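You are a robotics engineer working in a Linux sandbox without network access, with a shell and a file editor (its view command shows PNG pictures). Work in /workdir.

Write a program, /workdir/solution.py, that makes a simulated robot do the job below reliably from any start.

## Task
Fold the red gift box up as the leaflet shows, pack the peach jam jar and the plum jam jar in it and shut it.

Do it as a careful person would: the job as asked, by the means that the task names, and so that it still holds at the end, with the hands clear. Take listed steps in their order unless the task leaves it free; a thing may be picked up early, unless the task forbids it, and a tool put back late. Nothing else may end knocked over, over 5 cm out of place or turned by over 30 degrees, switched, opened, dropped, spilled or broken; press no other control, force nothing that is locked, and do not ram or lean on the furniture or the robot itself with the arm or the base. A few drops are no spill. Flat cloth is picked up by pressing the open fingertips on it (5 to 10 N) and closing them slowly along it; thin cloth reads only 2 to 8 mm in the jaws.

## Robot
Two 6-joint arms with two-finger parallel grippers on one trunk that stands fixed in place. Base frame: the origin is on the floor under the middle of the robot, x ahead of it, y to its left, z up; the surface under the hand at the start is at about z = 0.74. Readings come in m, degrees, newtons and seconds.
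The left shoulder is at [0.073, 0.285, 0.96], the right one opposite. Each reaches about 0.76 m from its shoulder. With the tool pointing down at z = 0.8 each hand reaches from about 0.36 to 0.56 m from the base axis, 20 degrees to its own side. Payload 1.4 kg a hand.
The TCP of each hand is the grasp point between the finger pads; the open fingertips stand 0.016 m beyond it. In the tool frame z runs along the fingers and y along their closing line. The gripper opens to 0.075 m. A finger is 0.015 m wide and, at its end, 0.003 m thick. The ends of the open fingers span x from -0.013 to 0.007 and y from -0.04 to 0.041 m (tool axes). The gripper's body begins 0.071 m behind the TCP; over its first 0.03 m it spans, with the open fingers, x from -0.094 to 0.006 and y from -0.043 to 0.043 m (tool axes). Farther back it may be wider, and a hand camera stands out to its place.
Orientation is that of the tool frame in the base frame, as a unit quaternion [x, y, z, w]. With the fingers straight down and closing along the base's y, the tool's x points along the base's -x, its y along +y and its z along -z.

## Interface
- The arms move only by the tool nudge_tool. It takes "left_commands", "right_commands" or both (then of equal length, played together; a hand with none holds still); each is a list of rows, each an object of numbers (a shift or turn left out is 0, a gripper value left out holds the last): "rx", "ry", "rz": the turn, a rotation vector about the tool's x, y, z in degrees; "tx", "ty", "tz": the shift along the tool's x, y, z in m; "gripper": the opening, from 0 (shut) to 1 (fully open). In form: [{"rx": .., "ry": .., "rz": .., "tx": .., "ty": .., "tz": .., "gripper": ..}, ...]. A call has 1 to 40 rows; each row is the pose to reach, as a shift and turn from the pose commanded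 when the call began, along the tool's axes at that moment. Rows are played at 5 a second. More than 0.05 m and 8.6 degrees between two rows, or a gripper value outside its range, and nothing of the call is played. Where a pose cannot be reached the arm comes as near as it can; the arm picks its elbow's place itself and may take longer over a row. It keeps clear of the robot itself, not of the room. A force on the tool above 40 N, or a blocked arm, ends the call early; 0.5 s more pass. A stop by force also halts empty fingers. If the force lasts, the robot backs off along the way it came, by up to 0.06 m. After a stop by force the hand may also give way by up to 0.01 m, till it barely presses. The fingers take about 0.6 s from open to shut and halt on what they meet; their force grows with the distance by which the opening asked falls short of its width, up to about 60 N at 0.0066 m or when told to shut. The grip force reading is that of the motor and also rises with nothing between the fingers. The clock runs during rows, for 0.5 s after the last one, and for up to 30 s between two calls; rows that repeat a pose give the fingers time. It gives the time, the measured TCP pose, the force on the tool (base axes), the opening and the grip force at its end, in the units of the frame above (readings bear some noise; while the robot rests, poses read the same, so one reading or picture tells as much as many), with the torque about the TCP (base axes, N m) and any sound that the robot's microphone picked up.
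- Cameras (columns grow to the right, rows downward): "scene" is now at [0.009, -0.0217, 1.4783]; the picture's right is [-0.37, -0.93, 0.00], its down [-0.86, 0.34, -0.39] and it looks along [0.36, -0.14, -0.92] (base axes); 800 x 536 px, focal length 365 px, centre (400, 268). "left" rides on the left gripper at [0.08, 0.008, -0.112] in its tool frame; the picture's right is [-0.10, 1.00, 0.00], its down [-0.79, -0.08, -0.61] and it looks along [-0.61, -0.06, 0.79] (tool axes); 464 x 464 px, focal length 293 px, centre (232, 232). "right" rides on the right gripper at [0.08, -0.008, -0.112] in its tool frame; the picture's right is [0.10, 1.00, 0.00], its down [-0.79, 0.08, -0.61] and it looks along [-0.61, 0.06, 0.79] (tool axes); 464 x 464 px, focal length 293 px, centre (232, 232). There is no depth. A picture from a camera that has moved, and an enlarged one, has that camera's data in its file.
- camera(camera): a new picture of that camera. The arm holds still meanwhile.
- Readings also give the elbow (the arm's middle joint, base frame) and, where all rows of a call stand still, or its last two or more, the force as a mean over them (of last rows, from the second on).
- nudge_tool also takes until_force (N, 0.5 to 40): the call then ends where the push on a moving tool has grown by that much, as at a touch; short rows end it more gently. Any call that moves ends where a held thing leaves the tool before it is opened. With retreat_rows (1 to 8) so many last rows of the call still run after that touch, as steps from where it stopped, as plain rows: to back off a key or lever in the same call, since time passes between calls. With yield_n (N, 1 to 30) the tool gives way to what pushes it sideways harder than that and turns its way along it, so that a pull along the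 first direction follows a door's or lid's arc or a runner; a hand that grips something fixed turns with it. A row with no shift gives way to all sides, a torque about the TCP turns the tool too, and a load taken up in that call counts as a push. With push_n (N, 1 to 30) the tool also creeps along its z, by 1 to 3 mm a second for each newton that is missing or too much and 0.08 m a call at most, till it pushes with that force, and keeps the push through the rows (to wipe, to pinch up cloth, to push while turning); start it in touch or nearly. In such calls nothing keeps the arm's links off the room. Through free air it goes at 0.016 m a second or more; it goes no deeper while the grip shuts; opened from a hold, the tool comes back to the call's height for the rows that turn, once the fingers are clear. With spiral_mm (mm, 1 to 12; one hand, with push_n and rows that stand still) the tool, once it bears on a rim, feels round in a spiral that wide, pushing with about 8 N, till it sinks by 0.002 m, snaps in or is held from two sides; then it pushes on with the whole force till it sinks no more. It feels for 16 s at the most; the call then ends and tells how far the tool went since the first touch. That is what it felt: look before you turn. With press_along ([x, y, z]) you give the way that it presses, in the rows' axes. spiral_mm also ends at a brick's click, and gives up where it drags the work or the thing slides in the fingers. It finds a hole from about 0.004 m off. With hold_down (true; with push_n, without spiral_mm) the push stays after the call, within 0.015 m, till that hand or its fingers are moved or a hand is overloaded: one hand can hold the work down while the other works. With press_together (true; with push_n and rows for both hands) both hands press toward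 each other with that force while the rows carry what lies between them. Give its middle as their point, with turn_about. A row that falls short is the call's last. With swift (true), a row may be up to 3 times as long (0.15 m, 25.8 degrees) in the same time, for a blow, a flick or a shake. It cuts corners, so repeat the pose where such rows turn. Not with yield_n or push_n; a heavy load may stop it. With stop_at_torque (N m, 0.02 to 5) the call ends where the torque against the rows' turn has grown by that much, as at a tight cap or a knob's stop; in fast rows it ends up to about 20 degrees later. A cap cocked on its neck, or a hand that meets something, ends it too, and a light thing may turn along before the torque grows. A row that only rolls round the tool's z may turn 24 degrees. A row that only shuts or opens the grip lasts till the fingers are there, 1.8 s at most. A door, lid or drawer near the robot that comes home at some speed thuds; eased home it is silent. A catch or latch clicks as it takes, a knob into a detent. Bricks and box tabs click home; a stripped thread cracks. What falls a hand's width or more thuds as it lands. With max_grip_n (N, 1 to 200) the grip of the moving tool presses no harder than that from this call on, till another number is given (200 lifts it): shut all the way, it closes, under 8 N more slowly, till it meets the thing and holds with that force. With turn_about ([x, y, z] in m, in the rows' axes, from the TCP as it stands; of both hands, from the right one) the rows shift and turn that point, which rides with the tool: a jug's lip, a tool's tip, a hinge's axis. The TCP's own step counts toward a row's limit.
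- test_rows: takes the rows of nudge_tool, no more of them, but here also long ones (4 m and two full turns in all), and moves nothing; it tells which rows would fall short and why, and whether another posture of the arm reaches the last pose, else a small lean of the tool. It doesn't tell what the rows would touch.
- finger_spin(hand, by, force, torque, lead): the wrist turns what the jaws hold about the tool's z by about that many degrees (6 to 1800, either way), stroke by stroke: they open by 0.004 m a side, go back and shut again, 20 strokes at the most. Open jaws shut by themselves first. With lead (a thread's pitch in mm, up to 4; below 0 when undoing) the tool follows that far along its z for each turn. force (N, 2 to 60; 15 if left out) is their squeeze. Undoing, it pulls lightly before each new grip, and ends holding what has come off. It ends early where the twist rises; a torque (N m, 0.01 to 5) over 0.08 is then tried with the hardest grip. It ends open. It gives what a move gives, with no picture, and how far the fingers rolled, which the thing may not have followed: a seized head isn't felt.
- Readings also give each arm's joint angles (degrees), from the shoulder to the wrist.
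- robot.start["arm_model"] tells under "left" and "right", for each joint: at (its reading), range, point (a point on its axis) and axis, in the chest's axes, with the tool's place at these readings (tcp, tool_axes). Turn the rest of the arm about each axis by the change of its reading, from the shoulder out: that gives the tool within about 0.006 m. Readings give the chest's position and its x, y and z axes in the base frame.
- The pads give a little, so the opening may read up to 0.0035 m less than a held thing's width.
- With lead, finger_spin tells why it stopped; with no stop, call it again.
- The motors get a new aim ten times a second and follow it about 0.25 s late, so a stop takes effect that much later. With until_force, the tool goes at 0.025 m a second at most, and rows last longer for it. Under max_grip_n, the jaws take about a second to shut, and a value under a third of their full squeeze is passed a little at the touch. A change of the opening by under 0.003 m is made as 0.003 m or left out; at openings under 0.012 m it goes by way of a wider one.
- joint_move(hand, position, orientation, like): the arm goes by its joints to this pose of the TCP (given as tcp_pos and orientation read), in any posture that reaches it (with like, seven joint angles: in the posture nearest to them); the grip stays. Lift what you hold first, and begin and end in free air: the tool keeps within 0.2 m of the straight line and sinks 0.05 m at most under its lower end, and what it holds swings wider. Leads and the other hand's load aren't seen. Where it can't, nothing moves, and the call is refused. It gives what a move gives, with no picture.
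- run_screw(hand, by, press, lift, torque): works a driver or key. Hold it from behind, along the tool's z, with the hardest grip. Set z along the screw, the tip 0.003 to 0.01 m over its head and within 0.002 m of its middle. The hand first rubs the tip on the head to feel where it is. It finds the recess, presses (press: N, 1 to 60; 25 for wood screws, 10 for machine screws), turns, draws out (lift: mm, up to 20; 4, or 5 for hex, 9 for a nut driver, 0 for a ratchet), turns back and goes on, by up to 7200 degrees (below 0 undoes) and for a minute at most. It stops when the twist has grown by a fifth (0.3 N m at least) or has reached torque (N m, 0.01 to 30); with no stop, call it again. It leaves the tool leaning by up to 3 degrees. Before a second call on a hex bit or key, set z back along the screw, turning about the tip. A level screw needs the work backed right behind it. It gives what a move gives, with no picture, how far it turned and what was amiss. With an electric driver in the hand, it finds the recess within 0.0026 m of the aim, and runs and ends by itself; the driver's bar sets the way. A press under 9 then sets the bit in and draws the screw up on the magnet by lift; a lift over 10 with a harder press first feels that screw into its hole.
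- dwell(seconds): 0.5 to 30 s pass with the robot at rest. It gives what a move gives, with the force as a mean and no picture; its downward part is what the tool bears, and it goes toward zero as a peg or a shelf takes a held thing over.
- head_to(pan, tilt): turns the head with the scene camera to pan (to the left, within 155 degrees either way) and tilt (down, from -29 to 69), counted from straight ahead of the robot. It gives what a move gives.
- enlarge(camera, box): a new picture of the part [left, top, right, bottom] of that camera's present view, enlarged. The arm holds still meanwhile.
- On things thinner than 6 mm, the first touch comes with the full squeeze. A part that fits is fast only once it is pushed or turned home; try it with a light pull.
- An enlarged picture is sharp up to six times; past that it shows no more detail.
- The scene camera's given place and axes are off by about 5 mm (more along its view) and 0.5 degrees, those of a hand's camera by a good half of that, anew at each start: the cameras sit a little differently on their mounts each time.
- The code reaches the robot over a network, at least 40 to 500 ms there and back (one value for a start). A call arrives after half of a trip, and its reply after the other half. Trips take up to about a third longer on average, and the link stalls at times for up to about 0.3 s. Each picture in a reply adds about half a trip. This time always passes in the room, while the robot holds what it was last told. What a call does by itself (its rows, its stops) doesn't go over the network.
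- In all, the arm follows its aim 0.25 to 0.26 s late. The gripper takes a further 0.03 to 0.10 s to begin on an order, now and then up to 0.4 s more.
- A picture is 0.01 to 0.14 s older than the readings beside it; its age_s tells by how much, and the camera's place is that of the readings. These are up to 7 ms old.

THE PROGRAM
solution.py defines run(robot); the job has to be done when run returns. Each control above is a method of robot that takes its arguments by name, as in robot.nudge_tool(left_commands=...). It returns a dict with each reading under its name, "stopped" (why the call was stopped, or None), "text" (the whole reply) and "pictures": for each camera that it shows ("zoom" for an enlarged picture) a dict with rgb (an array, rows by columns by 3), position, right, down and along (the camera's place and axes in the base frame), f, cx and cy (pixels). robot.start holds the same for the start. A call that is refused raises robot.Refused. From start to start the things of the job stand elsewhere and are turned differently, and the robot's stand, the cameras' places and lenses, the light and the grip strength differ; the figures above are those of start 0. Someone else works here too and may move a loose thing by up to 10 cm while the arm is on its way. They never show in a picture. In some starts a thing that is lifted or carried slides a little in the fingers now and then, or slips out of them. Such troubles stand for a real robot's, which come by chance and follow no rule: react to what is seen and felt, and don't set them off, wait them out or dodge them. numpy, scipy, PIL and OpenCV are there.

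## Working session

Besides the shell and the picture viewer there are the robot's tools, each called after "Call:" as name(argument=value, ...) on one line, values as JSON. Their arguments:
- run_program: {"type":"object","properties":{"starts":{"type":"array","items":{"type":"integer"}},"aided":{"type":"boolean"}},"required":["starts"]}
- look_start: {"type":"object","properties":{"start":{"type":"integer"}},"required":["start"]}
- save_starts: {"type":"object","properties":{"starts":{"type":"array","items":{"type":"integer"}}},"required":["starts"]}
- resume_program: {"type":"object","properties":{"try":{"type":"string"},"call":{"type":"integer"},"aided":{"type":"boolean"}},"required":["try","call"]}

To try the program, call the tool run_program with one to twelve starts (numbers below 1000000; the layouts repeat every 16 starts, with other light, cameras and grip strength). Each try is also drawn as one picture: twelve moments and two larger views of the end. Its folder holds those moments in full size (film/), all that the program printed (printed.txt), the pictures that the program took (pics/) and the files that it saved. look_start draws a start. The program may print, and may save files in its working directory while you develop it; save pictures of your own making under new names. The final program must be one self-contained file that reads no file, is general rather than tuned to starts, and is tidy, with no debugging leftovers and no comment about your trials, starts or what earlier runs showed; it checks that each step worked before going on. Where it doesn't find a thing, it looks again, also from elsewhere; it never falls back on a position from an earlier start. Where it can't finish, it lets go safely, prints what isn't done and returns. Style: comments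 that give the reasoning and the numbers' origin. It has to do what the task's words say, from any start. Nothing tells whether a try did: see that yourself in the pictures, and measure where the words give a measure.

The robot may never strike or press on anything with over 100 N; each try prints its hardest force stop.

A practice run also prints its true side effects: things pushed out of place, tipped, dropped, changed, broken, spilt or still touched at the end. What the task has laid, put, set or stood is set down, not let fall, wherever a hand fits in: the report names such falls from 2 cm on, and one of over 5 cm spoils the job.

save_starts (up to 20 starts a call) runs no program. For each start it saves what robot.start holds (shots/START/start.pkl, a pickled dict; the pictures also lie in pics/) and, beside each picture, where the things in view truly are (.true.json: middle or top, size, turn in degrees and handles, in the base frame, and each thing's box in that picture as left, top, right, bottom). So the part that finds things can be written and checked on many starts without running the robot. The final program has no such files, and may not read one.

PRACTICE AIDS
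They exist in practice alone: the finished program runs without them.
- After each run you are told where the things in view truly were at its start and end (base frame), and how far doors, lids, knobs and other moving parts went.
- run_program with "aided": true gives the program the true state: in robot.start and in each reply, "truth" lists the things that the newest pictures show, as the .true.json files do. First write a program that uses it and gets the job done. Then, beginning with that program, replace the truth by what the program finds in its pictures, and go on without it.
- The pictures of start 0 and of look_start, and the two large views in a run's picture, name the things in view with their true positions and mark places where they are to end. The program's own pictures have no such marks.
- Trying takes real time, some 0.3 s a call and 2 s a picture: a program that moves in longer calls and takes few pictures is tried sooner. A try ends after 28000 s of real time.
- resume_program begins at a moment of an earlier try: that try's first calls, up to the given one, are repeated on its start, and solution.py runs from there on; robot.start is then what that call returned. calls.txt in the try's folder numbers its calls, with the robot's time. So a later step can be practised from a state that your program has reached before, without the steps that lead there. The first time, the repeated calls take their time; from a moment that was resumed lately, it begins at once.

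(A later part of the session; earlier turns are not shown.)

View /workdir/pics/m.png

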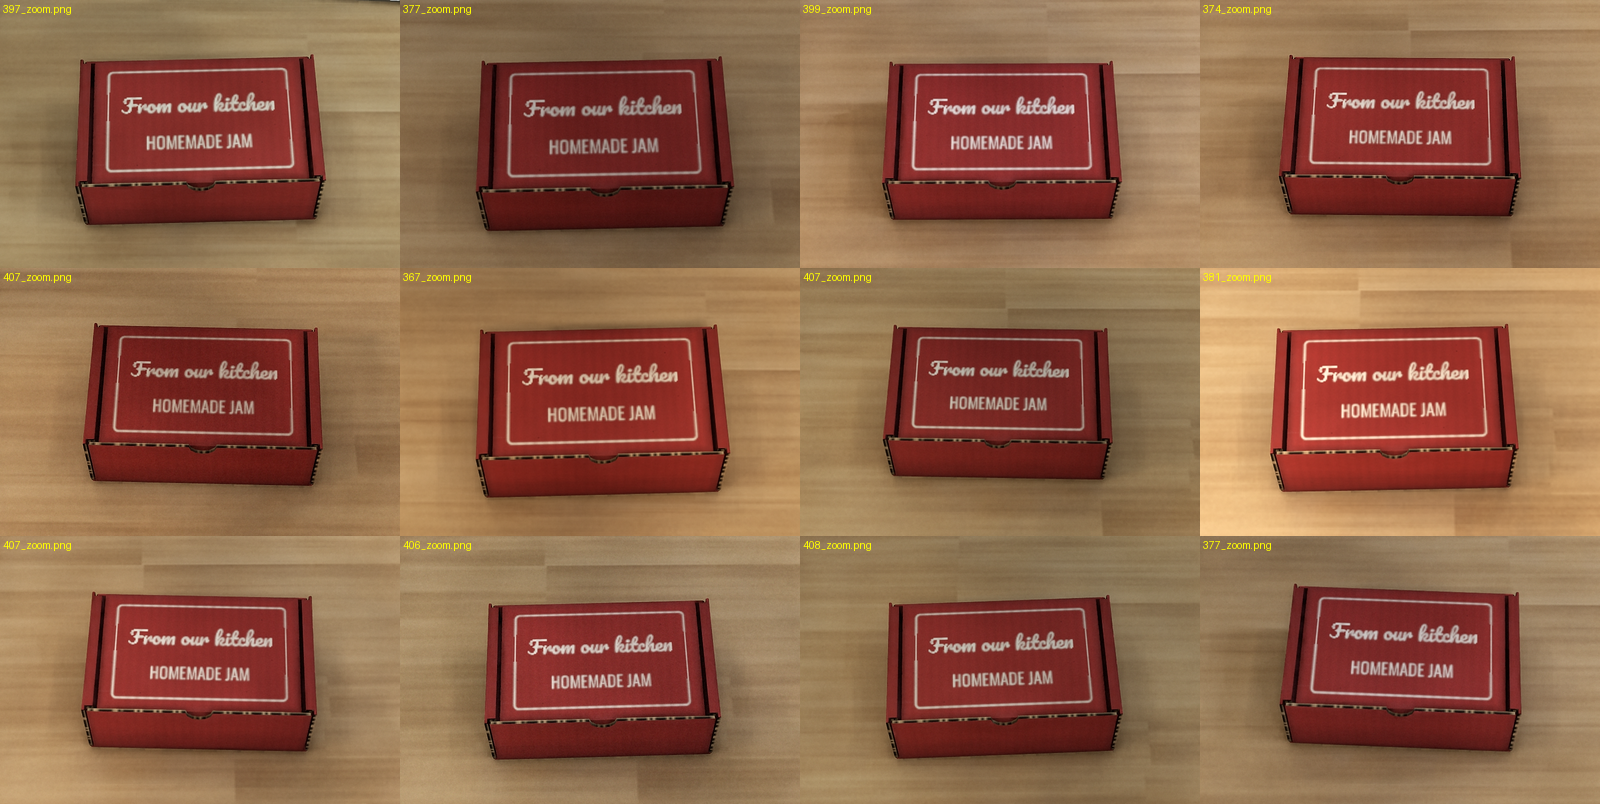

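View /workdir/pics/m_jars.png

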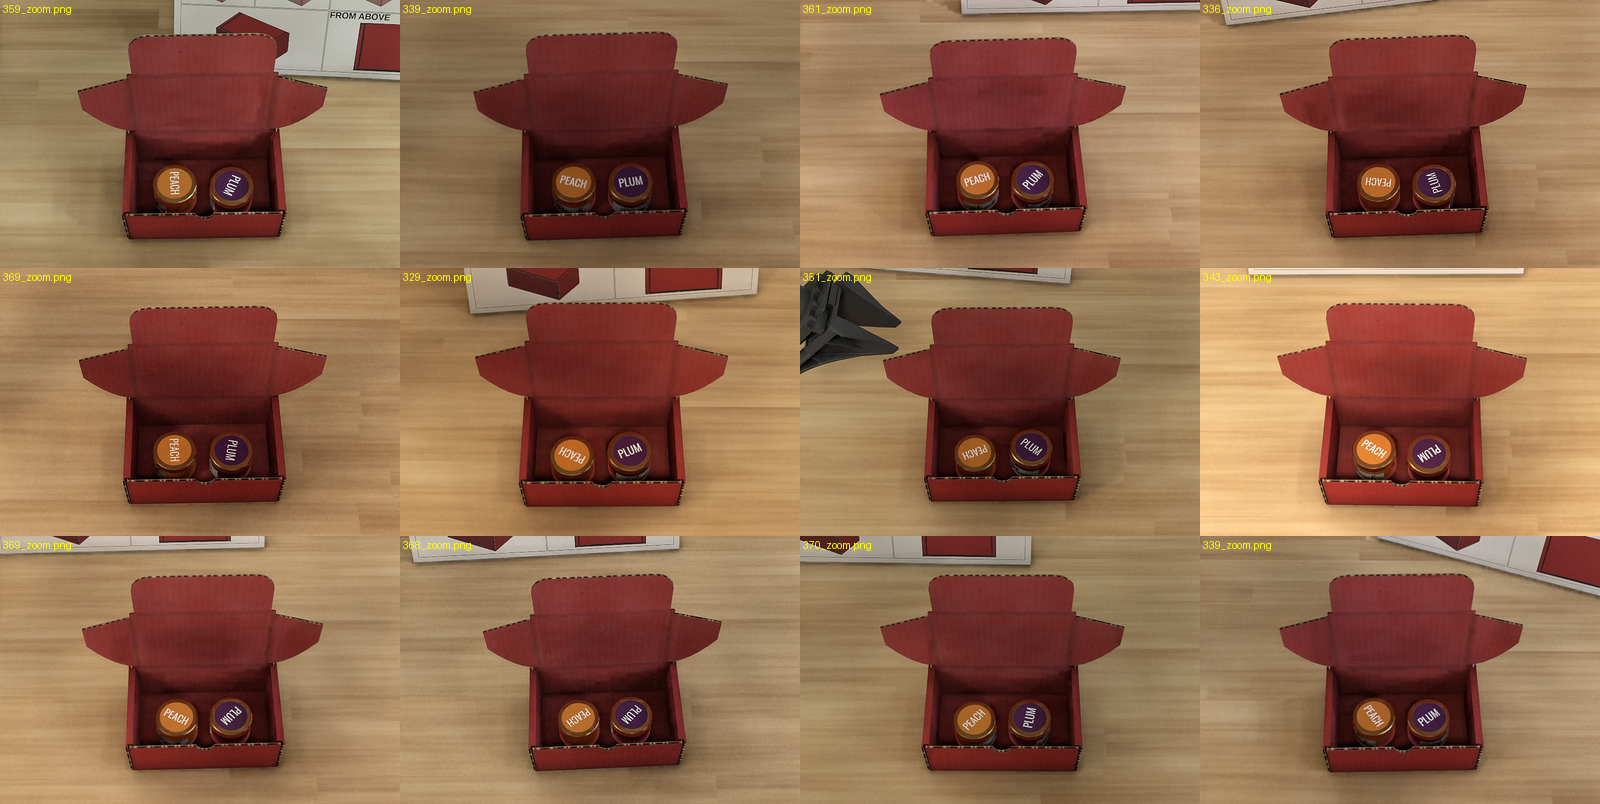

